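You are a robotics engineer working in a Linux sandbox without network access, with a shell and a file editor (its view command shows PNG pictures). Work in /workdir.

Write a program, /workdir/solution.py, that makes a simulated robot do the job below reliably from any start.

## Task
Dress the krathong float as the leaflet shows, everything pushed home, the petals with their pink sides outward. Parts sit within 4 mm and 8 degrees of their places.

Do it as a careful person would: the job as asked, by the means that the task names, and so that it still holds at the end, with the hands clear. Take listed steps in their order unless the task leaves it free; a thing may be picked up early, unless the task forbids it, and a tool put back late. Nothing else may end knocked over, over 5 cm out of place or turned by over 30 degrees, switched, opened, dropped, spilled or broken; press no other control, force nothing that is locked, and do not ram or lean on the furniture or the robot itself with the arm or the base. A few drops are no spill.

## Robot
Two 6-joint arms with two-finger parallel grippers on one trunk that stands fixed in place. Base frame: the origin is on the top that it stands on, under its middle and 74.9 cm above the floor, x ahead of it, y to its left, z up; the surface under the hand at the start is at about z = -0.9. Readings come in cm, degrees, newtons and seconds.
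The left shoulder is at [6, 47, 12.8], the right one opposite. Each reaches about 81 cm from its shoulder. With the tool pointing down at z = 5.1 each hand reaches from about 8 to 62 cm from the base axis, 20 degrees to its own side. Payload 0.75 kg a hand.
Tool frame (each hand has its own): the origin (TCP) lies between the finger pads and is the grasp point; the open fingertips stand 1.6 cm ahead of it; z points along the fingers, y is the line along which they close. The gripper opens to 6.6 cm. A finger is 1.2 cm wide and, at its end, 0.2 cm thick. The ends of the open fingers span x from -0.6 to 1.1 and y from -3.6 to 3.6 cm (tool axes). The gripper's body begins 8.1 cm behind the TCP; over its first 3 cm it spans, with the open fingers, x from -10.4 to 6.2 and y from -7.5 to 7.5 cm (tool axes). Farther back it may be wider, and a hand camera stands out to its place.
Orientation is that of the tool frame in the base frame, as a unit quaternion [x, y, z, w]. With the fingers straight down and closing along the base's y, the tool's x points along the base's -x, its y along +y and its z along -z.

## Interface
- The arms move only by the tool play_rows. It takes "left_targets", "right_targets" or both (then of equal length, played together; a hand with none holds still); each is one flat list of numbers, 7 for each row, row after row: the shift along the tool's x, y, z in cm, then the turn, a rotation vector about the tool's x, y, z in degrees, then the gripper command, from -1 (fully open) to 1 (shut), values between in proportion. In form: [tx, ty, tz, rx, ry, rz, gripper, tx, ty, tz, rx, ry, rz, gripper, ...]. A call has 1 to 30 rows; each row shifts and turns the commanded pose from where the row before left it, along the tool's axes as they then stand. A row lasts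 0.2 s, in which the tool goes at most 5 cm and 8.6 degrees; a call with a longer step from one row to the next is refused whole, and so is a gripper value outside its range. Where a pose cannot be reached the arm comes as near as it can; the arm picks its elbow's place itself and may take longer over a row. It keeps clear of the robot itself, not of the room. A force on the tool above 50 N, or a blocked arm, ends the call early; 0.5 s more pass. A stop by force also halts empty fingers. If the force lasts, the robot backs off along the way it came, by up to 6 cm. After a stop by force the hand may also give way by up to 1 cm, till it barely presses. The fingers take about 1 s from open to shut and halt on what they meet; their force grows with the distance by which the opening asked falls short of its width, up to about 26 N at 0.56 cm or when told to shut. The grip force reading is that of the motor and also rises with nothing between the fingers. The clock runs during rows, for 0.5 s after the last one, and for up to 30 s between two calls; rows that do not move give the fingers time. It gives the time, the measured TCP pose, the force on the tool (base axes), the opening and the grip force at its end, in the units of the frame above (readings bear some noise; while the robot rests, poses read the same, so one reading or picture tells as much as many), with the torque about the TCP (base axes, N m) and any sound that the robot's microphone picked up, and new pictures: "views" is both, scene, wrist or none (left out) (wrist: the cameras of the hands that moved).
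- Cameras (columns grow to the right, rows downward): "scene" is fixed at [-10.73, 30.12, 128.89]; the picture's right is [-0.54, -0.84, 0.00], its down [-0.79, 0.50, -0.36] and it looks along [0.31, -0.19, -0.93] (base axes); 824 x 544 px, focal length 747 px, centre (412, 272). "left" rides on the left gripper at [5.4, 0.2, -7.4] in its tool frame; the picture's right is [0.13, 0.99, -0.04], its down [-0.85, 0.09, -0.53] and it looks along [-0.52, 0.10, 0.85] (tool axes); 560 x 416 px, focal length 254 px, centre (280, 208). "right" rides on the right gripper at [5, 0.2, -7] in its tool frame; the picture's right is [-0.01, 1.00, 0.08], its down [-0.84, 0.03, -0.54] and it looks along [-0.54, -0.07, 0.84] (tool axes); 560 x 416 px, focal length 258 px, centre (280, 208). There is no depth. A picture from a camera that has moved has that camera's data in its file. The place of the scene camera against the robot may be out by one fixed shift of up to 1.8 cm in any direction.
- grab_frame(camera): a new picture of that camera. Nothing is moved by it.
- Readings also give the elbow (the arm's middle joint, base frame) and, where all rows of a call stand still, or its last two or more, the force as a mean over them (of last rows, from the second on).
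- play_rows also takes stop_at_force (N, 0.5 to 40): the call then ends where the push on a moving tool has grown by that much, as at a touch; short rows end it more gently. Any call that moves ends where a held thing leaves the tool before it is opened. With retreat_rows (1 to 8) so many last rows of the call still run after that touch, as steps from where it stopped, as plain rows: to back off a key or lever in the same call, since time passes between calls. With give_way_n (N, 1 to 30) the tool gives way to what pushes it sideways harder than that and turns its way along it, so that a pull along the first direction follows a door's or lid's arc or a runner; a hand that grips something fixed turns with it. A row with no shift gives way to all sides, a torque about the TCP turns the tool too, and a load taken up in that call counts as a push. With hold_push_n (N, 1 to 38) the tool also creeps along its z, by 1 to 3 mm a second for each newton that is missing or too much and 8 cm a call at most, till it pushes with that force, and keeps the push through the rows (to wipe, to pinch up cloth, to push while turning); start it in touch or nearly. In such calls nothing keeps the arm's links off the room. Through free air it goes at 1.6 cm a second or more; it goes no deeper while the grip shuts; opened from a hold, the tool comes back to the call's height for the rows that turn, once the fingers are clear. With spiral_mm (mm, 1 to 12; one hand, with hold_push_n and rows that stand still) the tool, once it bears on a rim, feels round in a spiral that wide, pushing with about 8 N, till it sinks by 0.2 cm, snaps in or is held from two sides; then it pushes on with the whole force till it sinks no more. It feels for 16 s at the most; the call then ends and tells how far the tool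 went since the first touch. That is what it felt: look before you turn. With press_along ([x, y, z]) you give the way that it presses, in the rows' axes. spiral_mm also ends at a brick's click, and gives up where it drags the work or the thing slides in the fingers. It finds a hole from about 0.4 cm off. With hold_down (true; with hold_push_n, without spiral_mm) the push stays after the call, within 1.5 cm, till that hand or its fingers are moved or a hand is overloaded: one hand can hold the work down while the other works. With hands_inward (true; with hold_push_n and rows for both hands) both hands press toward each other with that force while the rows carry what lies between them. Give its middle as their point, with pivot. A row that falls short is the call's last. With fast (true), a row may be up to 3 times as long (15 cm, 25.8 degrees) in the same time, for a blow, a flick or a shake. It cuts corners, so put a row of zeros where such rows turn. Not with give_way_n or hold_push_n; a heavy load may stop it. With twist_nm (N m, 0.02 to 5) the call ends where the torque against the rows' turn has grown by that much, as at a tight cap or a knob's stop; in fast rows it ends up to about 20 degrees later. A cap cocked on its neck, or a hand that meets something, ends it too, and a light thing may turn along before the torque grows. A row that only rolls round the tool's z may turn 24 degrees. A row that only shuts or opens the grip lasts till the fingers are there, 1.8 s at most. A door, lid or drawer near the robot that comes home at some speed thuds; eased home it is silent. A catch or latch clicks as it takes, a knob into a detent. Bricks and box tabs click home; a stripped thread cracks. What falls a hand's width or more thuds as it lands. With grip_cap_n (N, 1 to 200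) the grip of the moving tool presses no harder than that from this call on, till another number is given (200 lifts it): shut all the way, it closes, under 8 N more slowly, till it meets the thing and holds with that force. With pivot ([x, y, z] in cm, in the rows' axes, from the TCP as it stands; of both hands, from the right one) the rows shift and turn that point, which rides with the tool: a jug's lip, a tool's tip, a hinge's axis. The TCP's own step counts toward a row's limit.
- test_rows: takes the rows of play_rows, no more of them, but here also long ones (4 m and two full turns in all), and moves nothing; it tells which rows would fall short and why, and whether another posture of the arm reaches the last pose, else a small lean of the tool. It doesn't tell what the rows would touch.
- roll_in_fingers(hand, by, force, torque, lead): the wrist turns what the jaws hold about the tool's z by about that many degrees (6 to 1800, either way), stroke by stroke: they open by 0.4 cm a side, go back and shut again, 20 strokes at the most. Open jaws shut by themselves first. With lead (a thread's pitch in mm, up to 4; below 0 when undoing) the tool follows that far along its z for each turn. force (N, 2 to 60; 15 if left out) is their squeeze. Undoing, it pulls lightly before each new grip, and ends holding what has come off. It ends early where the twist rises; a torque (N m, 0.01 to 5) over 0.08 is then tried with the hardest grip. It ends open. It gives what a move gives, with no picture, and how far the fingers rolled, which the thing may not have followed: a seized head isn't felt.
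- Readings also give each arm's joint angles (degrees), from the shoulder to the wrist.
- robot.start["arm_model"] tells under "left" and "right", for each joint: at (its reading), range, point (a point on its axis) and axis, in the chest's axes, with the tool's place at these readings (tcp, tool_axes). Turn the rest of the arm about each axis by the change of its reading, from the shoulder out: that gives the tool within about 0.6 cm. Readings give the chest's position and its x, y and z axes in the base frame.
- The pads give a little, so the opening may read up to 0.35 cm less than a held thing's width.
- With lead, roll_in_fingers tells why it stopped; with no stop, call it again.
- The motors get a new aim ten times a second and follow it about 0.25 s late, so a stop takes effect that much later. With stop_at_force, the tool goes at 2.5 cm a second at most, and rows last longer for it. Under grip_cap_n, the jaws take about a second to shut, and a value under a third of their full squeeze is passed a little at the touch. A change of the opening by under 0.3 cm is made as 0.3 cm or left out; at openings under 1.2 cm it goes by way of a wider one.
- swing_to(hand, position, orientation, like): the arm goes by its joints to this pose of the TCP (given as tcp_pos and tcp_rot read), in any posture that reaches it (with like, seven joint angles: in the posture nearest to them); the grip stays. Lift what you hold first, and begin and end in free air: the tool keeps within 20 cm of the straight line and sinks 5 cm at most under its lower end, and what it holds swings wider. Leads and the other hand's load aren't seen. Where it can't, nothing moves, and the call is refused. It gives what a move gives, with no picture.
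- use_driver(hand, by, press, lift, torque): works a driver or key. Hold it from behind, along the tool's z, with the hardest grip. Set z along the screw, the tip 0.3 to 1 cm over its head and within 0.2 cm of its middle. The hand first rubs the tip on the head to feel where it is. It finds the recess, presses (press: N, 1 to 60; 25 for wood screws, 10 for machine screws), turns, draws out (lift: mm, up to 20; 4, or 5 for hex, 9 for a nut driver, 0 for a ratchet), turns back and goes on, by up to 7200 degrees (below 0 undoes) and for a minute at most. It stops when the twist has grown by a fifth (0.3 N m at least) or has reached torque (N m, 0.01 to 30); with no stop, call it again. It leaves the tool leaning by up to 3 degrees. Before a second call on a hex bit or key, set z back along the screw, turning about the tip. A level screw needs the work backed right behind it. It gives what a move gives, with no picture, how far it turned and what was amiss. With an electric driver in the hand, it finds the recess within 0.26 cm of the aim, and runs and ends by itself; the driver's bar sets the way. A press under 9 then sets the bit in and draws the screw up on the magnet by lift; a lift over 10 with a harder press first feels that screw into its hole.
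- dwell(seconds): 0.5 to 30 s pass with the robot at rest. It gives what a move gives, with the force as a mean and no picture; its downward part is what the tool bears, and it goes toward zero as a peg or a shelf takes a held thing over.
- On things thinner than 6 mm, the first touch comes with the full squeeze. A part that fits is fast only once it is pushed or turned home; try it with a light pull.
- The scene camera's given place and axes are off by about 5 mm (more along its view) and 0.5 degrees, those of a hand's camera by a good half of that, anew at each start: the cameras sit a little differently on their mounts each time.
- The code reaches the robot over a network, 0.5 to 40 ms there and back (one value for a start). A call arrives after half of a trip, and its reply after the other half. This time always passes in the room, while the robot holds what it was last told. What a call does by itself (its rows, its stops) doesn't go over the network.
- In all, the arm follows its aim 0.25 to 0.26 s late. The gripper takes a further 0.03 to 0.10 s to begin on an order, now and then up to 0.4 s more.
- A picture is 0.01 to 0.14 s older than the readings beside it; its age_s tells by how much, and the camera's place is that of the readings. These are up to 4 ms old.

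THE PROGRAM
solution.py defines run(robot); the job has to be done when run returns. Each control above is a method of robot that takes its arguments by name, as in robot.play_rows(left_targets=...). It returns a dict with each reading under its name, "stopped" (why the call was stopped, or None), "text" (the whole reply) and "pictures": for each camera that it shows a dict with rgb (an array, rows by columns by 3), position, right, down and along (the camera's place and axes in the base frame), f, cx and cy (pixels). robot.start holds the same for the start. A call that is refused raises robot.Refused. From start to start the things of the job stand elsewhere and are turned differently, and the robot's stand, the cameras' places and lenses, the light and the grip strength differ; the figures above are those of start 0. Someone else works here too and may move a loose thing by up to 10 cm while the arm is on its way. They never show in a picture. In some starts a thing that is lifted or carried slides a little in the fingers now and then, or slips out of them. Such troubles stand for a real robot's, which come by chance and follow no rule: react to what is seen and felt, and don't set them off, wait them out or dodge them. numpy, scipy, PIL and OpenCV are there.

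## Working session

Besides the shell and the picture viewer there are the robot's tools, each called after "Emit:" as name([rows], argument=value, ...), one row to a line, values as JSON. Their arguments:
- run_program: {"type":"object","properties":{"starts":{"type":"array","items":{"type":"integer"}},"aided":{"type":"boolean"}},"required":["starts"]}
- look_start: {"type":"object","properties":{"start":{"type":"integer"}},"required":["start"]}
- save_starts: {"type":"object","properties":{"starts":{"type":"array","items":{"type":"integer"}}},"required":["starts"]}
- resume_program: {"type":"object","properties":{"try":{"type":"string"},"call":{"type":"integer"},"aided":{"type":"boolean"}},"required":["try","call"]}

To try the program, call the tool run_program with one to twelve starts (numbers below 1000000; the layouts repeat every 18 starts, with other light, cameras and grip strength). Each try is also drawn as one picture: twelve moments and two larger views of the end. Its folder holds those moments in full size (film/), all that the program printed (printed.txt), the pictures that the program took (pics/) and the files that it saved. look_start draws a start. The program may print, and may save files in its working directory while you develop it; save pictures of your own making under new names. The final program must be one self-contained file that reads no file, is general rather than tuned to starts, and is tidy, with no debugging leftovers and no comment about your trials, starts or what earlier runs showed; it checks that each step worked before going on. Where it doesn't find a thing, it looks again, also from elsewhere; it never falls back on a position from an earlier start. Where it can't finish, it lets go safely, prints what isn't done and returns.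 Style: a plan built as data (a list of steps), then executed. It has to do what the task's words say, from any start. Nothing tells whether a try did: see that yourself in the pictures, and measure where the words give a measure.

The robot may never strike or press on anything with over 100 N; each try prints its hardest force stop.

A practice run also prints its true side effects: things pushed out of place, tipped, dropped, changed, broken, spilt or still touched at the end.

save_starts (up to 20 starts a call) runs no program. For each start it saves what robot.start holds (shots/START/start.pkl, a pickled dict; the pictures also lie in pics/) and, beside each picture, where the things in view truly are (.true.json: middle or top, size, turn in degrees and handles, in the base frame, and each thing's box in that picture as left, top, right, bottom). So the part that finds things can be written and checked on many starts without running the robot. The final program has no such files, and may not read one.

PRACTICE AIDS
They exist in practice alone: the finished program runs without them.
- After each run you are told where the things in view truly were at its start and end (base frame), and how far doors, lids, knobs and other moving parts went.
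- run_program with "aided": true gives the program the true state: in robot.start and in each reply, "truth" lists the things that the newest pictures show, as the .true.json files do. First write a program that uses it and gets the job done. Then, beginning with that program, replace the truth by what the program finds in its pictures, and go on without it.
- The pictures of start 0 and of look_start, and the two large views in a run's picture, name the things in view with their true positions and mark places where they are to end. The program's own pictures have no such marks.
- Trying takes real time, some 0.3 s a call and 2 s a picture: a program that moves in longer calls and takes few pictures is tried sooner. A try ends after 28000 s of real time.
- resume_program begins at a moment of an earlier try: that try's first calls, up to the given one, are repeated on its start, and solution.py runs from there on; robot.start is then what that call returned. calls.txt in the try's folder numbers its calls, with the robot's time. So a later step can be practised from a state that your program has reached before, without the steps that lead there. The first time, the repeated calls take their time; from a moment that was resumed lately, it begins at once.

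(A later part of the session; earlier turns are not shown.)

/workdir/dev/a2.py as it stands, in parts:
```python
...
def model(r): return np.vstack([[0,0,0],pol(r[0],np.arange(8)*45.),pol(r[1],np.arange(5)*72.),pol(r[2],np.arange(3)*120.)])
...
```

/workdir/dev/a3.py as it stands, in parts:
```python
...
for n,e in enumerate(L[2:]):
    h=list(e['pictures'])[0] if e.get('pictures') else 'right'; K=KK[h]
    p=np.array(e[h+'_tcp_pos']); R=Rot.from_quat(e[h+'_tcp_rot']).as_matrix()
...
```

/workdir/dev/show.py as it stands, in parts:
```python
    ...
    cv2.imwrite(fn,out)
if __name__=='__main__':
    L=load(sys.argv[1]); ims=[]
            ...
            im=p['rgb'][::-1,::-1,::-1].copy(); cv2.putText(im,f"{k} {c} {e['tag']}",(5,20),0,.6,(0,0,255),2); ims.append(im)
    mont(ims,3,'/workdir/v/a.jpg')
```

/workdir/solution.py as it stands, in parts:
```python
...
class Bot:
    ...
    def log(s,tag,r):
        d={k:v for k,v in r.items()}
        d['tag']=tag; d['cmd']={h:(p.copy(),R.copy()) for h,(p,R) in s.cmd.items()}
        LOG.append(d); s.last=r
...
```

```bash
cd /workdir; mkdir -p src; cat > src/10_base.py <<'E'
"""Dress a krathong float: marigolds, petals, candle and incense, in the leaflet's order.

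Lengths are in cm and angles in radians unless a name says otherwise.
"""
from dataclasses import dataclass, field

import cv2
import numpy as np
from scipy.optimize import least_squares
from scipy.spatial.transform import Rotation

HANDS = ("left", "right")
OTHER = {"left": "right", "right": "left"}
JOINTS = [0, 1, 3, 4, 5, 6]
DEG = np.pi / 180
UP = np.array([0.0, 0.0, 1.0])


class Trouble(Exception):
    """A step did not work out."""


# ---------------------------------------------------------------- poses

def rot(v):
    """Rotation matrix of a rotation vector."""
    return cv2.Rodrigues(np.asarray(v, float))[0]


def rotvec(R):
    return Rotation.from_matrix(R).as_rotvec()


def pose(p=(0, 0, 0), R=None):
    T = np.eye(4)
    T[:3, 3] = p
    if R is not None:
        T[:3, :3] = R
    return T


def flat_pose(x, y, z, yaw):
    return pose((x, y, z), rot(UP * yaw))


def inv(T):
    return pose(-T[:3, :3].T @ T[:3, 3], T[:3, :3].T)


def apply(T, points):
    return np.asarray(points, float) @ T[:3, :3].T + T[:3, 3]


def raised(T, height):
    return pose(UP * height) @ T


def yaw_of(T):
    return np.arctan2(T[1, 0], T[0, 0])


def wrap(angle):
    return (angle + np.pi) % (2 * np.pi) - np.pi


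def unit(v):
    return v / np.linalg.norm(v, axis=-1, keepdims=True)


def between(A, B, t):
    turn = rot(t * rotvec(A[:3, :3].T @ B[:3, :3]))
    return pose(A[:3, 3] + t * (B[:3, 3] - A[:3, 3]), A[:3, :3] @ turn)


def gap(A, B):
    """Distance and angle between two poses."""
    return np.linalg.norm(A[:3, 3] - B[:3, 3]), np.linalg.norm(rotvec(A[:3, :3].T @ B[:3, :3]))


def tool_axes(heading, lean=0.0, roll=0.0):
    """Fingers down, swung by lean toward the heading, then rolled about themselves."""
    return rot(UP * heading) @ rot([0, -lean, 0]) @ np.diag([-1.0, 1.0, -1.0]) @ rot(UP * roll)


def ring(radius, count):
    a = np.arange(count) * 2 * np.pi / count
    return radius * np.c_[np.cos(a), np.sin(a), 0 * a]


# ---------------------------------------------------------------- kinematics

class Chain:
    """One arm's joints, from the model that the robot gives."""

    def __init__(self, model, chest):
        self.at = np.array(model["at"])[JOINTS] * DEG
        self.limits = np.array(model["range"])[JOINTS] * DEG
        self.points = np.array(model["point"])[JOINTS] + chest
        self.axes = unit(np.array(model["axis"])[JOINTS])
        axes = Rotation.from_matrix(np.array(model["tool_axes"]).T).as_matrix()
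        self.tool = pose(np.array(model["tcp"]) + chest, axes)
        self.shoulder = self.points[1]

    def frames(self, q):
        """Tool pose, and a point and the axis of each joint."""
        R, t = np.eye(3), np.zeros(3)
        points, axes = np.empty((6, 3)), np.empty((6, 3))
        for i in range(6):
            points[i], axes[i] = R @ self.points[i] + t, R @ self.axes[i]
            R = R @ rot(self.axes[i] * (q[i] - self.at[i]))
            t = points[i] - R @ self.points[i]
        return pose(t, R) @ self.tool, points, axes

    def forward(self, q):
        return self.frames(q)[0]

    def jacobian(self, q, point=(0, 0, 0)):
        T, points, axes = self.frames(q)
        return T, np.vstack([np.cross(axes, apply(T, point) - points).T, axes.T])

    def heading(self, p):
        return np.arctan2(p[1] - self.shoulder[1], p[0] - self.shoulder[0])

    def seed(self, T):
        """Joint angles near the usual elbow-up posture for a tool pose."""
        q = np.array([0, 15, 85, 0, 65, 0]) * DEG
        turn = wrap(self.heading(apply(T, (0, 0, -20))) - self.heading(self.points[4]))
        q[0] = self.at[0] + turn * self.axes[0][2]
        S, _, axes = self.frames(q)
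        D = S[:3, :3].T @ T[:3, :3]
        q[5] = np.arctan2(D[1, 0] - D[0, 1], D[0, 0] + D[1, 1]) * np.sign(axes[5] @ S[:3, 2])
        return q

    def inverse(self, T, near=None):
        """Joint angles for a tool pose, or None where it is out of reach."""
        q = self.seed(T) if near is None else np.array(near)
        for _ in range(25):
            S, J = self.jacobian(q)
            turn = cv2.Rodrigues(T[:3, :3] @ S[:3, :3].T)[0].ravel()
            miss = np.r_[T[:3, 3] - S[:3, 3], 20 * turn]
            if np.abs(miss).max() < 2e-3:
                if near is None:
                    q[5] = wrap(q[5])
                return q
            J[3:] *= 20
            step = np.linalg.solve(J.T @ J + 0.05 * np.eye(6), J.T @ miss)
            q += step * min(1.0, 0.5 / np.abs(step).max())
        return None

    def allows(self, q, margin=8 * DEG):
        return bool(np.all(q > self.limits[:, 0] + margin) and np.all(q < self.limits[:, 1] - margin))

E
cat > src/20_arm.py <<'E'

# ---------------------------------------------------------------- cameras

@dataclass
class Shot:
    """A hand camera's picture with the readings that go with it."""
    arm: "Arm"
    rgb: np.ndarray
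    q: np.ndarray
    read: np.ndarray
    f: float = 0.0
    camera: np.ndarray = None

    def __post_init__(self):
        self.centre = (np.array(self.rgb.shape[1::-1]) - 1) / 2
        self.place(self.arm.errors)

    def place(self, errors):
        """Put the camera where the arm's errors say that it truly is."""
        chain = self.arm.chain
        bend = chain.forward(self.q + errors[:6]) @ inv(chain.forward(self.q))
        self.camera = bend @ self.read @ pose(errors[6:9], rot(errors[9:12]))
        self.tool = bend @ self.read @ inv(self.arm.mount)
        self.f = self.arm.focal * (1 + errors[12])

    @property
    def eye(self):
        return self.camera[:3, 3]

    def project(self, points):
        local = apply(inv(self.camera), points)
        return local[..., :2] / np.maximum(local[..., 2:], 0.5) * self.f + self.centre

    def rays(self, pixels):
        flat = (np.asarray(pixels, float) - self.centre) / self.f
        return np.concatenate([flat, np.ones_like(flat[..., :1])], -1) @ self.camera[:3, :3].T

    def on_level(self, pixels, z):
        rays = self.rays(pixels)
        return self.eye + rays * ((z - self.eye[2]) / np.minimum(rays[..., 2:], -1e-3))

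    def shows(self, pixels, margin=0):
        return np.all(np.abs(pixels - self.centre) < self.centre - margin, axis=-1)


# ---------------------------------------------------------------- arms

class Arm:
    """Moves one arm in true poses, making up for its joints' offsets and friction."""

    OPEN = 6.6

    def __init__(self, robot, hand):
        start = robot.start
        self.robot, self.hand = robot, hand
        self.chain = Chain(start["arm_model"][hand], np.array(start["chest position"]))
        self.errors = np.zeros(13)  # joint offsets, camera shift, camera turn, focal length
        self.lag = np.array([[0.15, 1.5, 0.4, 0.2, 0.2, 0.3],  # joint minus aim, going down or up
                             [-0.15, -0.6, -0.3, -0.2, -0.2, -0.3]]) * DEG
        self.grip = -1.0
        self.note(start)
        self.aim, self.aim_q = self.read.copy(), self.q.copy()
        picture = start["pictures"][hand]
        self.focal = picture["f"]
        self.mount = inv(self.read) @ self.camera_pose(picture)

    @staticmethod
    def camera_pose(picture):
        axes = np.c_[picture["right"], picture["down"], picture["along"]]
        return pose(picture["position"], Rotation.from_matrix(axes).as_matrix())

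    def note(self, reply):
        """Take in the readings of a reply."""
        h = self.hand
        self.read = pose(reply[h + "_tcp_pos"], Rotation.from_quat(reply[h + "_tcp_rot"]).as_matrix())
        self.width = reply[h + "_grip_width"]
        self.force = np.array(reply[h + "_contact_force"])
        q = np.array(reply[h + "_joint angles"])[JOINTS] * DEG
        T, J = self.chain.jacobian(q)
        miss = np.r_[self.read[:3, 3] - T[:3, 3], rotvec(self.read[:3, :3] @ T[:3, :3].T)]
        weight = np.array([100, 100, 100, 1200, 1200, 1200.0])
        A = np.vstack([J * weight[:, None], 1500 * np.eye(6)])
        self.q = q + np.linalg.lstsq(A, np.r_[miss * weight, np.zeros(6)], rcond=None)[0]

    @property
    def joints(self):
        return self.q + self.errors[:6]

    @property
    def tool(self):
        return self.chain.forward(self.joints)

    @property
    def lens(self):
        """The camera's true pose in the tool frame."""
        return self.mount @ pose(self.errors[6:9], rot(self.errors[9:12]))

    def shot_of(self, reply):
        picture = reply["pictures"][self.hand]
        return Shot(self, np.asarray(picture["rgb"]), self.q.copy(), self.camera_pose(picture))

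    def look(self):
        return self.shot_of(self.play([], still=2, views="wrist"))

    def play(self, aims, still=0, views="none", **options):
        """Lead the motors' aim through these joint readings, one row each."""
        poses = [self.chain.forward(q) for q in aims]
        poses += [poses[-1] if poses else self.aim] * still
        aims = list(aims) + [aims[-1] if len(aims) else self.aim_q] * still
        for first in range(0, len(poses), 30):
            rows = []
            for T, q in zip(poses[first:first + 30], aims[first:]):
                step = inv(self.aim) @ T
                rows += [*step[:3, 3], *(rotvec(step[:3, :3]) / DEG), self.grip]
                self.aim, self.aim_q = T, q
            targets = {self.hand + "_targets": [float(v) for v in rows]}
            reply = self.robot.play_rows(views=views, **targets, **options)
            self.note(reply)
            if reply["stopped"]:
                self.aim, self.aim_q = self.read.copy(), self.q.copy()
                break
        return reply

    def follow(self, path, pace=2.5, **options):
        """Go through true joint angles, aiming past them by what friction holds back."""
        aims, last, side = [self.aim_q], self.joints, self.q - self.aim_q
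        for q in path:
            way = q - last
            side = np.clip(side - way * 4, np.minimum(self.lag[1], side), np.maximum(self.lag[0], side))
            goal, begin = q - self.errors[:6] - side, aims[-1]
            length, angle = gap(self.chain.forward(begin), self.chain.forward(goal))
            count = int(max(length / pace, angle / (6.5 * DEG), np.abs(goal - begin).max() / (7 * DEG))) + 1
            aims += [begin + (goal - begin) * (i + 1) / count for i in range(count)]
            last = q
        return self.play(aims[1:], **options)

    def line(self, goal, begin=None):
        """True joint angles along the straight way to a pose, or None where it can't be gone."""
        q = self.joints if begin is None else begin
        T = self.chain.forward(q)
        length, angle = gap(T, goal)
        count = int(max(length / 2.0, angle / (6 * DEG))) + 1
        path = []
        for i in range(count):
            after = self.chain.inverse(between(T, goal, (i + 1) / count), q)
            if after is None or not self.chain.allows(after - self.errors[:6], 3 * DEG):
                return None
            if np.abs(after - q).max() > 30 * DEG:
                return None
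            q = after
            path.append(q)
        return path

    def go(self, goal, pace=2.5, **options):
        path = self.line(goal)
        if path is None:
            raise Trouble("the %s hand can't go there" % self.hand)
        return self.follow(path, pace, **options)

    def settle(self, goal, point=(0, 0, 0), across=0.05, height=0.2, tries=14):
        """Nudge the joints till a point of the tool is where it is at the goal."""
        weight = np.array([1, 1, across / height, 4, 4, 4.0])
        for _ in range(tries):
            T, J = self.chain.jacobian(self.joints, point)
            miss = np.r_[apply(goal, point) - apply(T, point), rotvec(goal[:3, :3] @ T[:3, :3].T)]
            if np.hypot(*miss[:2]) < across and abs(miss[2]) < height and np.abs(miss[3:]).max() < 1.2 * DEG:
                return True
            stiff = np.array([12, 8 if abs(miss[2]) > 0.7 * height else 300, 8, 3, 3, 1.0])
            if abs(miss[2]) > height:
                stiff[1:3] = 1.5
            A = np.vstack([J * weight[:, None], np.diag(stiff)])
            step = np.linalg.lstsq(A, np.r_[miss * weight, np.zeros(6)], rcond=None)[0]
            slack = self.q - self.aim_q - np.where(step > 0, self.lag[1], self.lag[0])
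            slack = np.where(slack * step > 0, slack, 0) * np.minimum(np.abs(step) / (0.12 * DEG), 1)
            self.play([self.aim_q + 0.8 * step + 0.6 * slack])
        return False

    def fingers(self, width, force=200):
        """Set the opening; at 0 the fingers shut with the given force."""
        self.grip = float(np.clip(1 - 2 * width / self.OPEN, -1, 1))
        self.play([], still=5, grip_cap_n=force)

E
cat > src/30_float.py <<'E'

# ---------------------------------------------------------------- the float

# The kit's shapes at full size; its true size is measured on the float.
FLOAT_RADIUS, FLOAT_HEIGHT = 10.0, 4.0
HOLES = np.vstack([np.zeros((1, 3)), ring(8.6, 8), ring(5.2, 5), ring(2.3, 3)])
HOLE_KINDS = ["candle"] + ["petal"] * 8 + ["marigold"] * 5 + ["incense"] * 3
HOLE_AREAS = np.array([1.14] + [0.43] * 8 + [0.13] * 5 + [0.06] * 3)
ERROR_SPREAD = np.r_[np.array([2.5, 0.6, 0.4, 4, 3, 4]) * DEG, [0.25] * 3, [0.3 * DEG] * 3, 0.004]


def disc(size):
    return cv2.getStructuringElement(cv2.MORPH_ELLIPSE, (size, size))


def dark_spots(rgb):
    """Column, row and area of each dark spot on an even, pale green ground."""
    green = rgb[:, :, 1].astype(np.float32)
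    ground = cv2.morphologyEx(cv2.GaussianBlur(green, (0, 0), 1), cv2.MORPH_CLOSE, np.ones((37, 37)))
    count, labels, stats, _ = cv2.connectedComponentsWithStats((green < 0.55 * ground).astype(np.uint8))
    spots = []
    for i in range(1, count):
        x, y, w, h, area = stats[i]
        if not 2 <= area <= 1200 or min(x, y) < 5 or x + w > rgb.shape[1] - 5 or y + h > rgb.shape[0] - 5:
            continue
        window = np.s_[y - 4:y + h + 4, x - 4:x + w + 4]
        core = (labels[window] == i).astype(np.uint8)
        inner = cv2.dilate(core, disc(5)) > 0
        around = (cv2.dilate(core, disc(9)) > 0) & ~inner
        r, g, b = np.median(rgb[window][around], axis=0)
        if g < 40 or not 0.55 * g < r < 1.1 * g or b > 1.08 * g or green[window][around].std() > 0.13 * g:
            continue
        ink = np.clip((0.85 - green[window] / g) / 0.7, 0, 1) * inner
        if ink.sum() > 1:
            rows, columns = np.mgrid[window]
            spots.append([(ink * columns).sum() / ink.sum(), (ink * rows).sum() / ink.sum(), ink.sum()])
    return np.array(spots).reshape(-1, 3)


def spots_on_level(shot, z):
    """The dark spots' pixels, their places on a level as complex numbers, and the holes they may be."""
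    spots = dark_spots(shot.rgb)
    places = shot.on_level(spots[:, :2], z)
    depth = (places - shot.eye) @ shot.camera[:3, 2]
    areas = spots[:, 2] * np.abs(depth) ** 3 / (shot.f ** 2 * abs(shot.eye[2] - z))
    return spots[:, :2], places[:, 0] + 1j * places[:, 1], np.abs(np.log(areas[:, None] / HOLE_AREAS) + 0.15) < 0.7


def match_holes(shot, z, scale, slack, yaw=None):
    """Find the float's pattern of holes anywhere in a picture: their pixels and numbers."""
    pixels, places, may_be = spots_on_level(shot, z)
    pattern = (HOLES[:, 0] + 1j * HOLES[:, 1]) * scale
    spot, hole = np.nonzero(may_be)
    a, b = np.triu_indices(len(spot), 1)
    seen, known = places[spot[a]] - places[spot[b]], pattern[hole[a]] - pattern[hole[b]]
    fits = (np.abs(known) > 2) & (np.abs(np.abs(seen) - np.abs(known)) < slack * (0.6 + 0.15 * np.abs(known)))
    if yaw is not None:
        fits &= np.abs(wrap(np.angle(seen) - np.angle(known) - yaw)) < 22 * DEG
    if not fits.any():
        return pixels[:0], hole[:0]
    turn = seen[fits] / known[fits]
    shift = places[spot[a[fits]]] - turn * pattern[hole[a[fits]]]
    misses = np.abs(turn[:, None] * pattern[hole] + shift[:, None] - places[spot])
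    miss = misses[np.clip(1 - (misses / slack) ** 2, 0, 1).sum(1).argmax()]
    order = [i for i in np.argsort(miss) if miss[i] < slack]
    keep = [order[i] for i in np.unique(hole[order], return_index=True)[1]]
    return pixels[spot[keep]], hole[keep]


def fit_flat(model, seen):
    """The turn and shift in the plane that carry model points onto seen ones."""
    m, s = model[:, 0] + 1j * model[:, 1], seen[:, 0] + 1j * seen[:, 1]
    yaw = np.angle(np.sum((s - s.mean()) * np.conj(m - m.mean())))
    shift = s.mean() - np.exp(1j * yaw) * m.mean()
    return shift.real, shift.imag, yaw


def calibrate(arms, sightings, top, scale):
    """Fit both arms' errors and the float's pose and size to all sightings of its holes."""
    def unpack(x):
        return dict(zip(HANDS, x[5:].reshape(2, -1) * ERROR_SPREAD)), flat_pose(*x[:4]), x[4]

    def misses(x):
        errors, T, size = unpack(x)
        out = [x[5:], [(size - 0.96) / 0.05]]
        for shot, pixels, holes in sightings:
            shot.place(errors[shot.arm.hand])
            out.append((shot.project(apply(T, HOLES[holes] * size)) - pixels).ravel() / 0.7)
        return np.concatenate(out)

    x = np.r_[top[:3, 3], yaw_of(top), scale, np.concatenate([arms[h].errors / ERROR_SPREAD for h in HANDS])]
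    x = least_squares(misses, x, method="lm", max_nfev=400).x
    fit = least_squares(misses, x, loss="soft_l1", f_scale=2.0, max_nfev=8)
    errors, top, scale = unpack(fit.x)
    for hand in HANDS:
        arms[hand].errors = errors[hand]
    return top, scale, 0.7 * np.median(np.abs(fit.fun[len(x) - 4:]))

E
cat > dev/rec.py <<'E'

import pickle, time as _time
np.set_printoptions(suppress=True, precision=2, linewidth=200)
class Rec:
    """development only: records every call"""
    def __init__(s, robot):
        s.r = robot; s.start = robot.start; s.Refused = robot.Refused; s.log = []; s.n = 0; s.truth = {}; s.last=robot.start
        s.keep('start', {}, robot.start)
    def keep(s, name, kw, r):
        d = {k: v for k, v in r.items() if k != 'pictures'}; d['call'] = name; d['kw'] = kw; d['n'] = s.n
        d['pictures'] = {c: {k: (cv2.imencode('.png', np.asarray(v)[:, :, ::-1])[1] if k == 'rgb' else v) for k, v in p.items()} for c, p in r.get('pictures', {}).items()}
        s.log.append(d); s.last = r
    def __getattr__(s, name):
        def f(**kw):
            r = getattr(s.r, name)(**kw); s.n += 1; s.keep(name, kw, r)
            if r.get('stopped'): print('   STOP', s.n, r['stopped'])
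            return r
        return f
    def save(s, **extra):
        pickle.dump((s.log, extra), open('log.pkl', 'wb'))
E
cat > dev/common.py <<'E'

def things(r,name): return [t for t in r['truth'] if name in t['name']]
def nearest(r,name,p):
    l=things(r,name)
    if not l: return None
    t=min(l,key=lambda t:np.linalg.norm(np.array(t['centre'])-p)); return {k:t[k] for k in('centre','yaw','tilt','foot_top_z')}
def swing(arm,T):
    q=arm.chain.inverse(T); assert q is not None and arm.chain.allows(q-arm.errors[:6]),(T,q)
    return arm.follow([q])
def view_pose(arm,target,heading,lean,roll,dist,off=(0,0)):
    R=tool_axes(heading,lean,roll); L=arm.lens
    eye=target-R@L[:3,:3]@unit(np.array([off[0],off[1],1.]))*dist
    return pose(eye-R@L[:3,3],R)
def park(arm):
    sg=1 if arm.hand=='left' else -1
    swing(arm,pose([22,24*sg,24],tool_axes(-sg*55*DEG,10*DEG)))
VIEWS=[(0,15,0,21),(0,25,80,20),(0,25,150,19),(30,35,60,18),(-30,35,0,17),(-25,25,-80,21),(0,30,-150,19),(25,15,-60,24),(0,35,0,16)]
def setup(robot):
    arms={h:Arm(robot,h) for h in HANDS}
    t=things(robot.start,'float')[0]; c=np.array([*t['centre'][:2],3.4]); top=flat_pose(*c,0); S=[]
    for h in HANDS: park(arms[h])
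    for h in HANDS:
        a=arms[h]; hd=a.chain.heading(c)
        for dh,lean,roll,dist in VIEWS:
            T=view_pose(a,c,hd+dh*DEG,lean*DEG,roll*DEG,dist,(0,-.25)); swing(a,T); sh=a.look(); px,ho=match_holes(sh,c[2],.96,.8)
            if len(ho)>=8: S.append((sh,px,ho))
            else: print('few',h,len(ho))
        park(a)
    t0=_time.time(); top,s,e=calibrate(arms,S,top,.96)
    print('cal',top[:3,3],yaw_of(top)/DEG,s,e,t,_time.time()-t0)
    for h in HANDS: print(h,arms[h].errors[:6]/DEG,arms[h].errors[6:9],arms[h].errors[9:12]/DEG,arms[h].errors[12]*100)
    return arms,top,s
E
cat > dev/e3.py <<'E'

def run(robot):
    robot=Rec(robot); arms={}
    try:
        arms,top,s=setup(robot); R,L=arms['right'],arms['left']; print('n',robot.n)
        st=robot.start
        def rep(a,name,tag): print(tag,robot.n,'tool',a.tool[:3,3],'w',a.width,'F',a.force,nearest(robot.last,name,a.tool[:3,3]))
        m=things(st,'marigold')[0]; c=np.array([*m['centre'][:2],m['foot_top_z'][1]-1.3])
        G=pose(c,tool_axes(R.chain.heading(c),25*DEG))
        R.fingers(5); swing(R,raised(G,7)); R.look(); R.go(raised(G,.5),1); n=robot.n; print(R.settle(G),robot.n-n); R.look(); rep(R,'marigold','at')
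        R.fingers(0,6); R.look(); rep(R,'marigold','shut')
        R.go(raised(G,6),1); R.look(); rep(R,'marigold','up')
        hole=apply(top,HOLES[12]*s); P=pose(hole+UP*6,tool_axes(R.chain.heading(hole),25*DEG))
        swing(R,raised(P,4)); R.go(P); R.look(); rep(R,'marigold','over')
        swing(L,view_pose(L,hole+UP*3,-55*DEG,35*DEG,0,17,(0,-.2))); L.look(); rep(R,'marigold','side')
        park(L)
        p=things(st,'petal')[1]; yaw=(p['yaw']+90)*DEG; c=np.array([*p['centre'][:2],p['foot_top_z'][0]+6])
        G=pose(c,tool_axes(yaw-90*DEG,25*DEG))
        L.fingers(3.5); swing(L,raised(G,9)); L.look(); L.go(raised(G,.5),1); n=robot.n; print(L.settle(G),robot.n-n); L.look(); rep(L,'petal','at')
        L.fingers(0,8); L.look(); rep(L,'petal','shut')
        L.go(raised(G,11),1); L.look(); rep(L,'petal','up')
        R.go(raised(P,10)); park(R)
        swing(L,pose([24,4,16],tool_axes(-55*DEG,25*DEG))); L.look(); rep(L,'petal','mid')
    finally:
        robot.save(errors={h:a.errors for h,a in arms.items()},top=top,s=s)
E
cat > dev/view.py <<'E'
import pickle,cv2,numpy as np,sys,glob
def load(run):
    L,ex=pickle.load(open(sorted(glob.glob(f'/workdir/runs/{run}*/log.pkl'))[0],'rb'))
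    return L,ex
def rgb(p): return cv2.imdecode(p['rgb'],1)[:,:,::-1].copy()
def mont(ims,cols,fn='/workdir/v/a.jpg',scale=1):
    H=max(i.shape[0] for i in ims);W=max(i.shape[1] for i in ims)
    rows=(len(ims)+cols-1)//cols
    out=np.zeros((rows*H,cols*W,3),np.uint8)
    for k,i in enumerate(ims): out[k//cols*H:k//cols*H+i.shape[0],k%cols*W:k%cols*W+i.shape[1]]=i
    if scale!=1: out=cv2.resize(out,None,fx=scale,fy=scale,interpolation=cv2.INTER_AREA if scale<1 else cv2.INTER_CUBIC)
    cv2.imwrite(fn,out)
if __name__=='__main__':
    L,_=load(sys.argv[1]); a,b=int(sys.argv[2]),int(sys.argv[3]); ims=[]
    for e in L:
        if a<=e['n']<=b:
            for c,p in e['pictures'].items():
                im=rgb(p)[:,:,::-1]; im=(cv2.resize(im,(560,370)) if c=='scene' else im[::-1,::-1]).copy(); cv2.putText(im,f"{e['n']} {c}",(5,20),0,.7,(0,0,255),2); ims.append(im)
    mont(ims,int(sys.argv[5]) if len(sys.argv)>5 else 3,scale=float(sys.argv[4]) if len(sys.argv)>4 else 1)
E
cat src/10_base.py src/20_arm.py src/30_float.py dev/rec.py dev/common.py dev/e3.py > solution.py; python3 -c "import solution"
```

```text
(no output)
```

Emit:
run_program(starts=[0], aided=true)

```text
start 0: the program crashed; ended at 140 s after 72 calls; force stops 0; side effects: krathong marigold0 is still touched; krathong petal1 is still touched; picture: runs/006_start0/film.png
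truly, at the start (base frame, cm): banana trunk float middle [35.9, 0.9, 1.1], turned -88.0 degrees; marigold middle [26.1, -19.3, 2.4], turned -30.0 degrees; marigold middle [26.8, -26.7, 2.4], turned -40.0 degrees; marigold middle [27.4, -34.2, 2.4], turned 15.0 degrees; marigold middle [33.4, -22.2, 2.4], turned -160.0 degrees; marigold middle [34.1, -30.1, 2.4], turned -44.0 degrees; folded leaf petal middle [18.6, 32.6, 4.8], turned -80.0 degrees; folded leaf petal middle [20.6, 21.8, 4.8], turned -80.0 degrees; folded leaf petal middle [26.1, 33.9, 4.8], turned -80.0 degrees; folded leaf petal middle [28.0, 23.1, 4.8], turned -80.0 degrees; folded leaf petal middle [33.5, 35.3, 4.8], turned -80.0 degrees; folded leaf petal middle [35.5, 24.5, 4.8], turned -80.0 degrees; folded leaf petal middle [41.0, 36.6, 4.8], turned -80.0 degrees; folded leaf petal middle [42.9, 25.8, 4.8], turned -80.0 degrees; yellow candle middle [41.2, -25.5, 4.9], turned -156.0 degrees; incense stick middle [48.0, -17.0, 8.1], turned -85.0 degrees
truly, at the end (base frame, cm): banana trunk float middle [35.9, 0.9, 1.1], turned -88.0 degrees; marigold middle [21.8, -24.8, 23.0], turned -29.0 degrees; marigold middle [26.8, -26.8, 2.4], turned -40.0 degrees; marigold middle [27.5, -34.3, 2.4], turned 15.0 degrees; marigold middle [33.4, -22.2, 2.4], turned -160.0 degrees; marigold middle [34.1, -30.2, 2.4], turned -44.0 degrees; folded leaf petal middle [24.1, 4.0, 15.4], turned -55.0 degrees; folded leaf petal middle [26.1, 34.0, 4.8], turned -80.0 degrees; folded leaf petal middle [28.0, 23.2, 4.8], turned -80.0 degrees; folded leaf petal middle [33.5, 35.3, 4.8], turned -80.0 degrees; folded leaf petal middle [35.4, 24.5, 4.8], turned -80.0 degrees; folded leaf petal middle [41.0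, 36.6, 4.8], turned -80.0 degrees; folded leaf petal middle [42.9, 25.8, 4.8], turned -80.0 degrees; yellow candle middle [41.2, -25.5, 4.9], turned -156.0 degrees; incense stick middle [48.0, -17.0, 8.1], turned -85.0 degrees; incense stick middle [48.8, -24.7, 8.1], turned -85.0 degrees
cal [36.04  1.12  3.  ] 2.069463047515944 0.9933032664429181 0.16684284059828514 {'name': 'banana trunk float', 'centre': [35.9, 0.9, 1.1], 'size': [19.9, 19.9, 4.0], 'yaw': -88.0, 'tilt': 0, 'foot_top_z': [-0.9, 3.1]} 0.8878295421600342
left [-1.65 -0.05  0.08  2.89  1.01  2.78] [-0.41 -0.06  0.47] [-0.14  0.05  0.05] 0.15915292230030686
right [-2.62 -0.15  0.09  6.57  0.74 -5.84] [ 0.03 -0.16  0.02] [ 0.1  -0.05 -0.08] 0.20041119961342227
n 40
True 2
at 47 tool [ 26.13 -19.3    3.79] w 5.0 F [-1.1  0.4  3.1] {'centre': [26.1, -19.3, 2.4], 'yaw': -30.0, 'tilt': 0, 'foot_top_z': [-0.3, 5.0]}
shut 49 tool [ 25.99 -19.22   3.78] w 3.06 F [-2.3  1.3  4.5] {'centre': [26.2, -19.4, 2.4], 'yaw': -30.0, 'tilt': 0, 'foot_top_z': [-0.3, 5.0]}
up 51 tool [ 26.13 -19.49  10.17] w 3.06 F [ 0.   1.5 -7.2] {'centre': [26.3, -19.6, 8.8], 'yaw': -28.0, 'tilt': 4, 'foot_top_z': [6.0, 11.5]}
over 54 tool [31.86 -2.13  8.64] w 3.06 F [1.5 0.6 3.8] {'centre': [31.9, -2.2, 7.1], 'yaw': -23.0, 'tilt': 2, 'foot_top_z': [4.4, 9.9]}
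side 56 tool [31.86 -2.13  8.64] w 3.06 F [1.5 0.6 3.8] {'centre': [31.9, -2.3, 7.1], 'yaw': -23.0, 'tilt': 2, 'foot_top_z': [4.4, 9.8]}
True 2
at 64 tool [20.62 21.78  5.81] w 3.49 F [ 0.3 -1.5  5.2] {'centre': [20.6, 21.8, 4.8], 'yaw': -80.0, 'tilt': 0, 'foot_top_z': [-0.3, 9.8]}
shut 66 tool [20.67 21.89  5.63] w 0.76 F [-1.   1.8  1. ] {'centre': [20.7, 21.8, 4.9], 'yaw': -80.0, 'tilt': 1, 'foot_top_z': [-0.3, 10.0]}
up 68 tool [20.51 22.01 17.1 ] w 0.76 F [-0.8 -1.5 -5. ] {'centre': [20.5, 21.9, 16.4], 'yaw': -80.0, 'tilt': 2, 'foot_top_z': [11.2, 21.5]}
mid 72 tool [23.98  4.05 16.12] w 0.76 F [-3.1  8.8 -1.3] {'centre': [24.1, 4.0, 15.4], 'yaw': -55.0, 'tilt': 1, 'foot_top_z': [10.2, 20.5]}
Traceback (most recent call last):
  File "solution.py", line 509, in run
    robot.save(errors={h:a.errors for h,a in arms.items()},top=top,s=s)
    ~~~~~~~~~~^^^^^^^^^^^^^^^^^^^^^^^^^^^^^^^^^^^^^^^^^^^^^^^^^^^^^^^^^
TypeError: Rec.save() got multiple values for argument 's'
```

```bash
cd /workdir; sed -i 's/def save(s, \*\*extra)/def save(s, \/, **extra)/' dev/rec.py; ls runs/006_start0/pics/*.png | tail -13 | tr '\n' ' '; python3 - <<'E'
import sys; sys.path.insert(0,'dev')
from view import *
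F=sorted(glob.glob('runs/006_start0/pics/*.png'))[-11:]
ims=[]
for i in [0,1,2,4,5,6,7,8,10]:
    im=cv2.imread(F[i])[::-1,::-1].copy(); cv2.putText(im,F[i][-14:],(5,20),0,.7,(0,0,255),2); ims.append(im)
mont(ims,3)
E
```

```text
runs/006_start0/pics/048_right.png runs/006_start0/pics/051_right.png runs/006_start0/pics/056_right.png runs/006_start0/pics/061_right.png runs/006_start0/pics/063_right.png runs/006_start0/pics/066_right.png runs/006_start0/pics/070_right.png runs/006_start0/pics/072_left.png runs/006_start0/pics/078_left.png runs/006_start0/pics/082_left.png runs/006_start0/pics/085_left.png runs/006_start0/pics/087_left.png runs/006_start0/pics/092_left.png 
```

View /workdir/v/a.jpg

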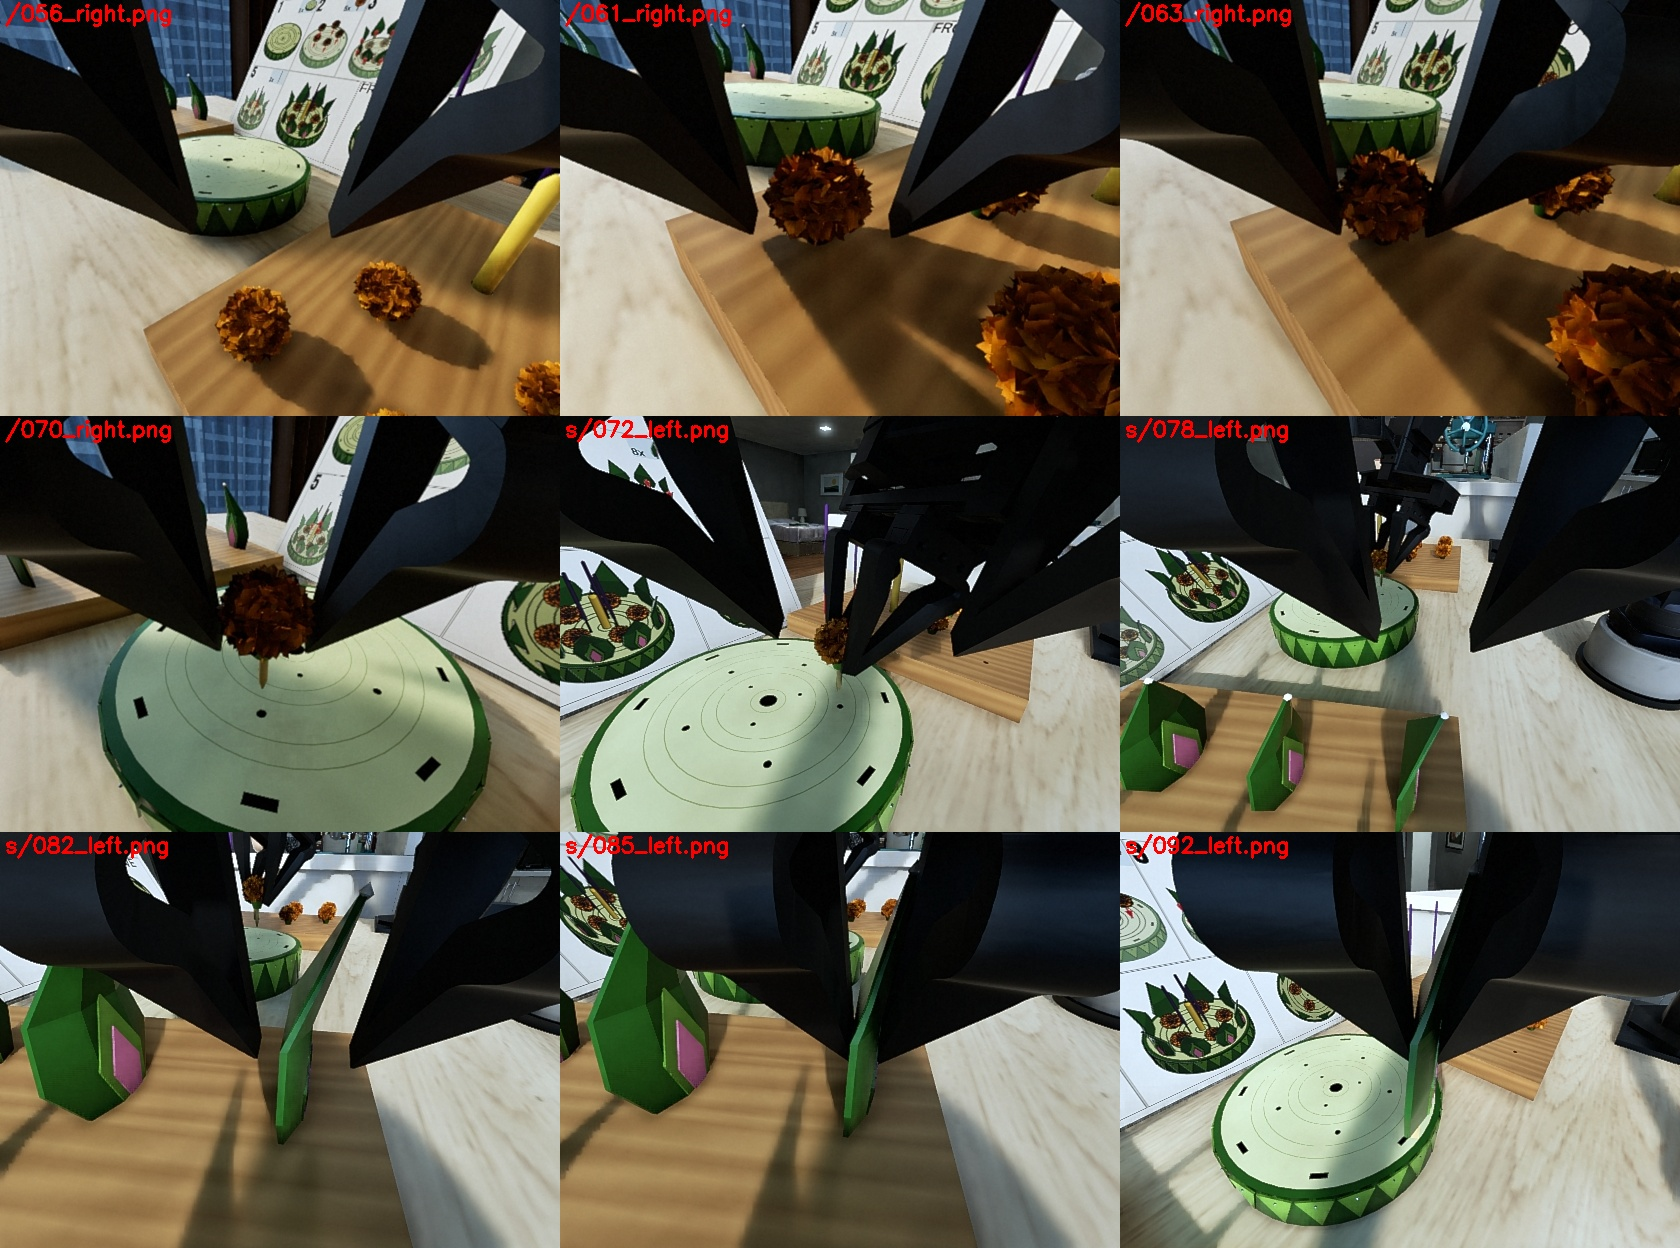

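```bash
cd /workdir; cat >> dev/common.py <<'E'
def quick(robot):
    arms={h:Arm(robot,h) for h in HANDS}
    arms['left'].errors=np.r_[np.array([-1.65,-.05,.08,2.89,1.01,2.78])*DEG,-.41,-.06,.47,np.array([-.14,.05,.05])*DEG,.0016]
    arms['right'].errors=np.r_[np.array([-2.62,-.15,.09,6.57,.74,-5.84])*DEG,.03,-.16,.02,np.array([.1,-.05,-.08])*DEG,.002]
    for h in HANDS: park(arms[h])
    return arms,flat_pose(36.04,1.12,3.0,2.07*DEG),.9933
E
cat > dev/e4.py <<'E'

def run(robot):
    robot=Rec(robot); arms={}
    try:
        arms,top,s=quick(robot); R,L=arms['right'],arms['left']
        st=robot.start
        def rep(a,name,tag): print(tag,robot.n,'tool',a.tool[:3,3],'w',a.width,'F',a.force,nearest(robot.last,name,a.tool[:3,3]) if robot.last.get('truth') else '')
        m=things(st,'marigold')[0]; c=np.array([*m['centre'][:2],m['foot_top_z'][1]-1.5])+[.1,0,0]
        G=pose(c,tool_axes(R.chain.heading(c),20*DEG))
        R.fingers(5); swing(R,raised(G,7)); R.go(raised(G,.5),1); R.settle(G)
        R.fingers(0,12); R.go(raised(G,6),.5); R.look(); rep(R,'marigold','up')
        hole=apply(top,HOLES[12]*s); P=pose(hole+UP*4.4,tool_axes(R.chain.heading(hole),20*DEG))
        swing(L,view_pose(L,hole+UP*1,-45*DEG,30*DEG,0,17,(0,-.25)))
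        swing(R,raised(P,4))
        for off in [.5,.35,.2,.1,0,-.1,-.2,-.35,-.5]:
            Q=pose(P[:3,1]*off)@P
            R.go(raised(Q,2.5)); R.go(raised(Q,.3),.5); n=robot.n; ok=R.settle(Q,(0,0,3.5)); print('off',off,ok,robot.n-n); R.look(); L.look(); rep(R,'marigold',' hover')
            q=R.joints; a0=R.aim_q.copy()
            for d in [.5,1,1.5,2,2.5]:
                q2=R.chain.inverse(raised(R.chain.forward(q),-d),q); R.play([(R.aim_q+a0+q2-q)/2,a0+q2-q]); print('   ',d,R.tool[:3,3]-Q[:3,3],R.force,robot.last.get('sound',''))
            R.look(); rep(R,'marigold',' down')
            R.go(raised(Q,2.5),.5)
        park(L); R.go(raised(P,10)); swing(R,raised(G,7)); R.go(raised(G,2.6),1); R.settle(raised(G,2.2)); R.go(G,.3); R.fingers(6.6); R.go(raised(G,12)); park(R)
        p=things(st,'petal')[1]; yaw=(p['yaw']+90)*DEG; c=np.array([*p['centre'][:2],p['foot_top_z'][0]+5])
        G=pose(c,tool_axes(yaw-90*DEG,35*DEG))
        L.fingers(3.5); swing(L,raised(G,9));  L.go(raised(G,.5),1); L.settle(G)
        L.fingers(0,12); L.go(raised(G,12),1); L.look(); rep(L,'petal','up')
        c=np.array([20,0,14.])
        swing(R,view_pose(R,c-UP*1.5,60*DEG,40*DEG,0,16,(0,-.2)))
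        for hd in (-35,-120):
            swing(L,pose(c,tool_axes(hd*DEG,35*DEG))); L.look(); R.look(); rep(L,'petal','mid')
    finally:
        robot.save(errors={h:a.errors for h,a in arms.items()},top=top,s=s)
E
cat src/10_base.py src/20_arm.py src/30_float.py dev/rec.py dev/common.py dev/e4.py > solution.py
```

```text
(no output)
```

Emit:
run_program(starts=[0], aided=true)

```text
start 0: the program crashed; ended at 28 s after 18 calls; force stops 0; side effects: krathong marigold0 is still touched; picture: runs/007_start0/film.png
truly, at the start (base frame, cm): banana trunk float middle [35.9, 0.9, 1.1], turned -88.0 degrees; marigold middle [26.1, -19.3, 2.4], turned -30.0 degrees; marigold middle [26.8, -26.7, 2.4], turned -40.0 degrees; marigold middle [27.4, -34.2, 2.4], turned 15.0 degrees; marigold middle [33.4, -22.2, 2.4], turned -160.0 degrees; marigold middle [34.1, -30.1, 2.4], turned -44.0 degrees; folded leaf petal middle [18.6, 32.6, 4.8], turned -80.0 degrees; folded leaf petal middle [20.6, 21.8, 4.8], turned -80.0 degrees; folded leaf petal middle [26.1, 33.9, 4.8], turned -80.0 degrees; folded leaf petal middle [28.0, 23.1, 4.8], turned -80.0 degrees; folded leaf petal middle [33.5, 35.3, 4.8], turned -80.0 degrees; folded leaf petal middle [35.5, 24.5, 4.8], turned -80.0 degrees; folded leaf petal middle [41.0, 36.6, 4.8], turned -80.0 degrees; folded leaf petal middle [42.9, 25.8, 4.8], turned -80.0 degrees; yellow candle middle [41.2, -25.5, 4.9], turned -156.0 degrees; incense stick middle [48.0, -17.0, 8.1], turned -85.0 degrees
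truly, at the end (base frame, cm): banana trunk float middle [35.9, 0.9, 1.1], turned -88.0 degrees; marigold middle [31.4, -6.5, 10.9], turned -27.0 degrees; marigold middle [27.0, -27.0, 2.4], turned -40.0 degrees; marigold middle [27.6, -34.4, 2.4], turned 15.0 degrees; marigold middle [33.5, -22.4, 2.4], turned -160.0 degrees; folded leaf petal middle [18.6, 32.6, 4.8], turned -80.0 degrees; folded leaf petal middle [20.6, 21.8, 4.8], turned -80.0 degrees; folded leaf petal middle [26.1, 33.9, 4.8], turned -80.0 degrees; folded leaf petal middle [28.0, 23.1, 4.8], turned -80.0 degrees; folded leaf petal middle [33.5, 35.3, 4.8], turned -80.0 degrees; folded leaf petal middle [35.5, 24.5, 4.8], turned -80.0 degrees; folded leaf petal middle [41.0, 36.6, 4.8], turned -80.0 degrees; folded leaf petal middle [42.9, 25.8, 4.8], turned -80.0 degrees; yellow candle middle [41.3, -25.7, 4.9], turned -156.0 degrees; incense stick middle [48.2, -17.1, 8.1], turned -85.0 degrees; incense stick middle [48.9, -24.8, 8.1], turned -85.0 degrees
up 13 tool [ 26.29 -19.4    9.97] w 2.77 F [ 0.4  0.7 -6.1] {'centre': [26.4, -19.5, 8.8], 'yaw': -30.0, 'tilt': 2, 'foot_top_z': [6.0, 11.5]}
Traceback (most recent call last):
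  File "solution.py", line 507, in run
    R.go(raised(Q,2.5)); R.go(raised(Q,.3),.5); n=robot.n; ok=R.settle(Q,(0,0,3.5)); print('off',off,ok,robot.n-n); R.look(); L.look(); rep(R,'marigold',' hover')
                                                              ~~~~~~~~^^^^^^^^^^^^^
  File "solution.py", line 327, in settle
    self.play([self.aim_q + 0.8 * step + 0.6 * slack])
    ~~~~~~~~~^^^^^^^^^^^^^^^^^^^^^^^^^^^^^^^^^^^^^^^^^
  File "solution.py", line 269, in play
    reply = self.robot.play_rows(views=views, **targets, **options)
  File "solution.py", line 447, in f
    r = getattr(s.r, name)(**kw); s.n += 1; s.keep(name, kw, r)
Refused: row 1 steps farther than a row can; nothing moved
```

```bash
cd /workdir; head -62 runs/007_start0/printed.txt | cut -c1-170
```

```text
up 13 tool [ 26.29 -19.4    9.97] w 2.77 F [ 0.4  0.7 -6.1] {'centre': [26.4, -19.5, 8.8], 'yaw': -30.0, 'tilt': 2, 'foot_top_z': [6.0, 11.5]}
Traceback (most recent call last):
  File "solution.py", line 507, in run
    R.go(raised(Q,2.5)); R.go(raised(Q,.3),.5); n=robot.n; ok=R.settle(Q,(0,0,3.5)); print('off',off,ok,robot.n-n); R.look(); L.look(); rep(R,'marigold',' hover')
                                                              ~~~~~~~~^^^^^^^^^^^^^
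  File "solution.py", line 327, in settle
    self.play([self.aim_q + 0.8 * step + 0.6 * slack])
    ~~~~~~~~~^^^^^^^^^^^^^^^^^^^^^^^^^^^^^^^^^^^^^^^^^
  File "solution.py", line 269, in play
    reply = self.robot.play_rows(views=views, **targets, **options)
  File "solution.py", line 447, in f
    r = getattr(s.r, name)(**kw); s.n += 1; s.keep(name, kw, r)
Refused: row 1 steps farther than a row can; nothing moved
```

```bash
cd /workdir; python3 - <<'E'
import sys; sys.path.insert(0,'dev')
from view import *
L,_=load('007')
for e in L[9:]:
    print(e['n'],e['right_tcp_pos'],e['left_tcp_pos'],[ (k,v) for k,v in e.items() if not k.startswith(('left','right','chest','truth','pict','text','kw','time','n','call'))])
print(L[-2]['text'])
E
```

```text
9 [25.88, -18.69, 3.63] [22.28, 23.93, 24.63] [('stopped', None)]
10 [25.91, -18.69, 3.63] [22.28, 23.93, 24.63] [('stopped', None)]
11 [25.91, -18.58, 3.63] [22.27, 23.93, 24.64] [('stopped', None)]
12 [26.39, -19.05, 10.07] [22.27, 23.93, 24.64] [('stopped', None)]
13 [26.4, -19.04, 10.09] [22.27, 23.93, 24.64] [('stopped', None)]
14 [26.4, -19.03, 10.09] [27.24, -0.36, 12.26] [('stopped', None)]
15 [31.22, -5.89, 12.24] [27.27, -0.52, 12.24] [('stopped', None)]
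16 [31.22, -5.89, 12.24] [27.27, -0.52, 12.24] [('stopped', None)]
17 [31.22, -5.89, 12.24] [27.27, -0.52, 12.24] [('stopped', None)]
time: 27.5
left_tcp_pos: [27.27, -0.52, 12.24]
left_tcp_rot: [0.412, 0.869, -0.087, 0.261]
left_contact_force: [-4.2, 10.9, -0.6]
left_wrist_torque: [-0.49, -0.27, 0.17]
left_grip_width: 6.59
left_grasp_force: 0.0
left_joint angles: [71.2, 16.9, 0.0, 93.8, -21.1, 42.5, 32.7]
left_elbow: [10.6, 33.39, 39.81]
right_tcp_pos: [31.22, -5.89, 12.24]
right_tcp_rot: [-0.468, 0.863, 0.059, 0.181]
right_contact_force: [-3.2, -12.3, -1.7]
right_wrist_torque: [0.72, 0.1, -0.09]
right_grip_width: 2.77
right_grasp_force: 11.2
right_joint angles: [60.6, 13.1, 0.0, 96.1, -6.9, 49.5, 7.1]
right_elbow: [12.21, -36.01, 40.71]
right hand out of reach, approached as far as the arm can: row 1 (row 1: the arm would meet the other arm; short by 1.6 cm and 1.0 degrees)
right joints allow a turn about the tool's z of: [170.0, -30.0]
chest position: [-0.02, -0.01, 12.8]
chest axes: [[1.0, 0.0, 0.0], [0.0, 1.0, 0.0], [0.0, 0.0, 1.0]]
```

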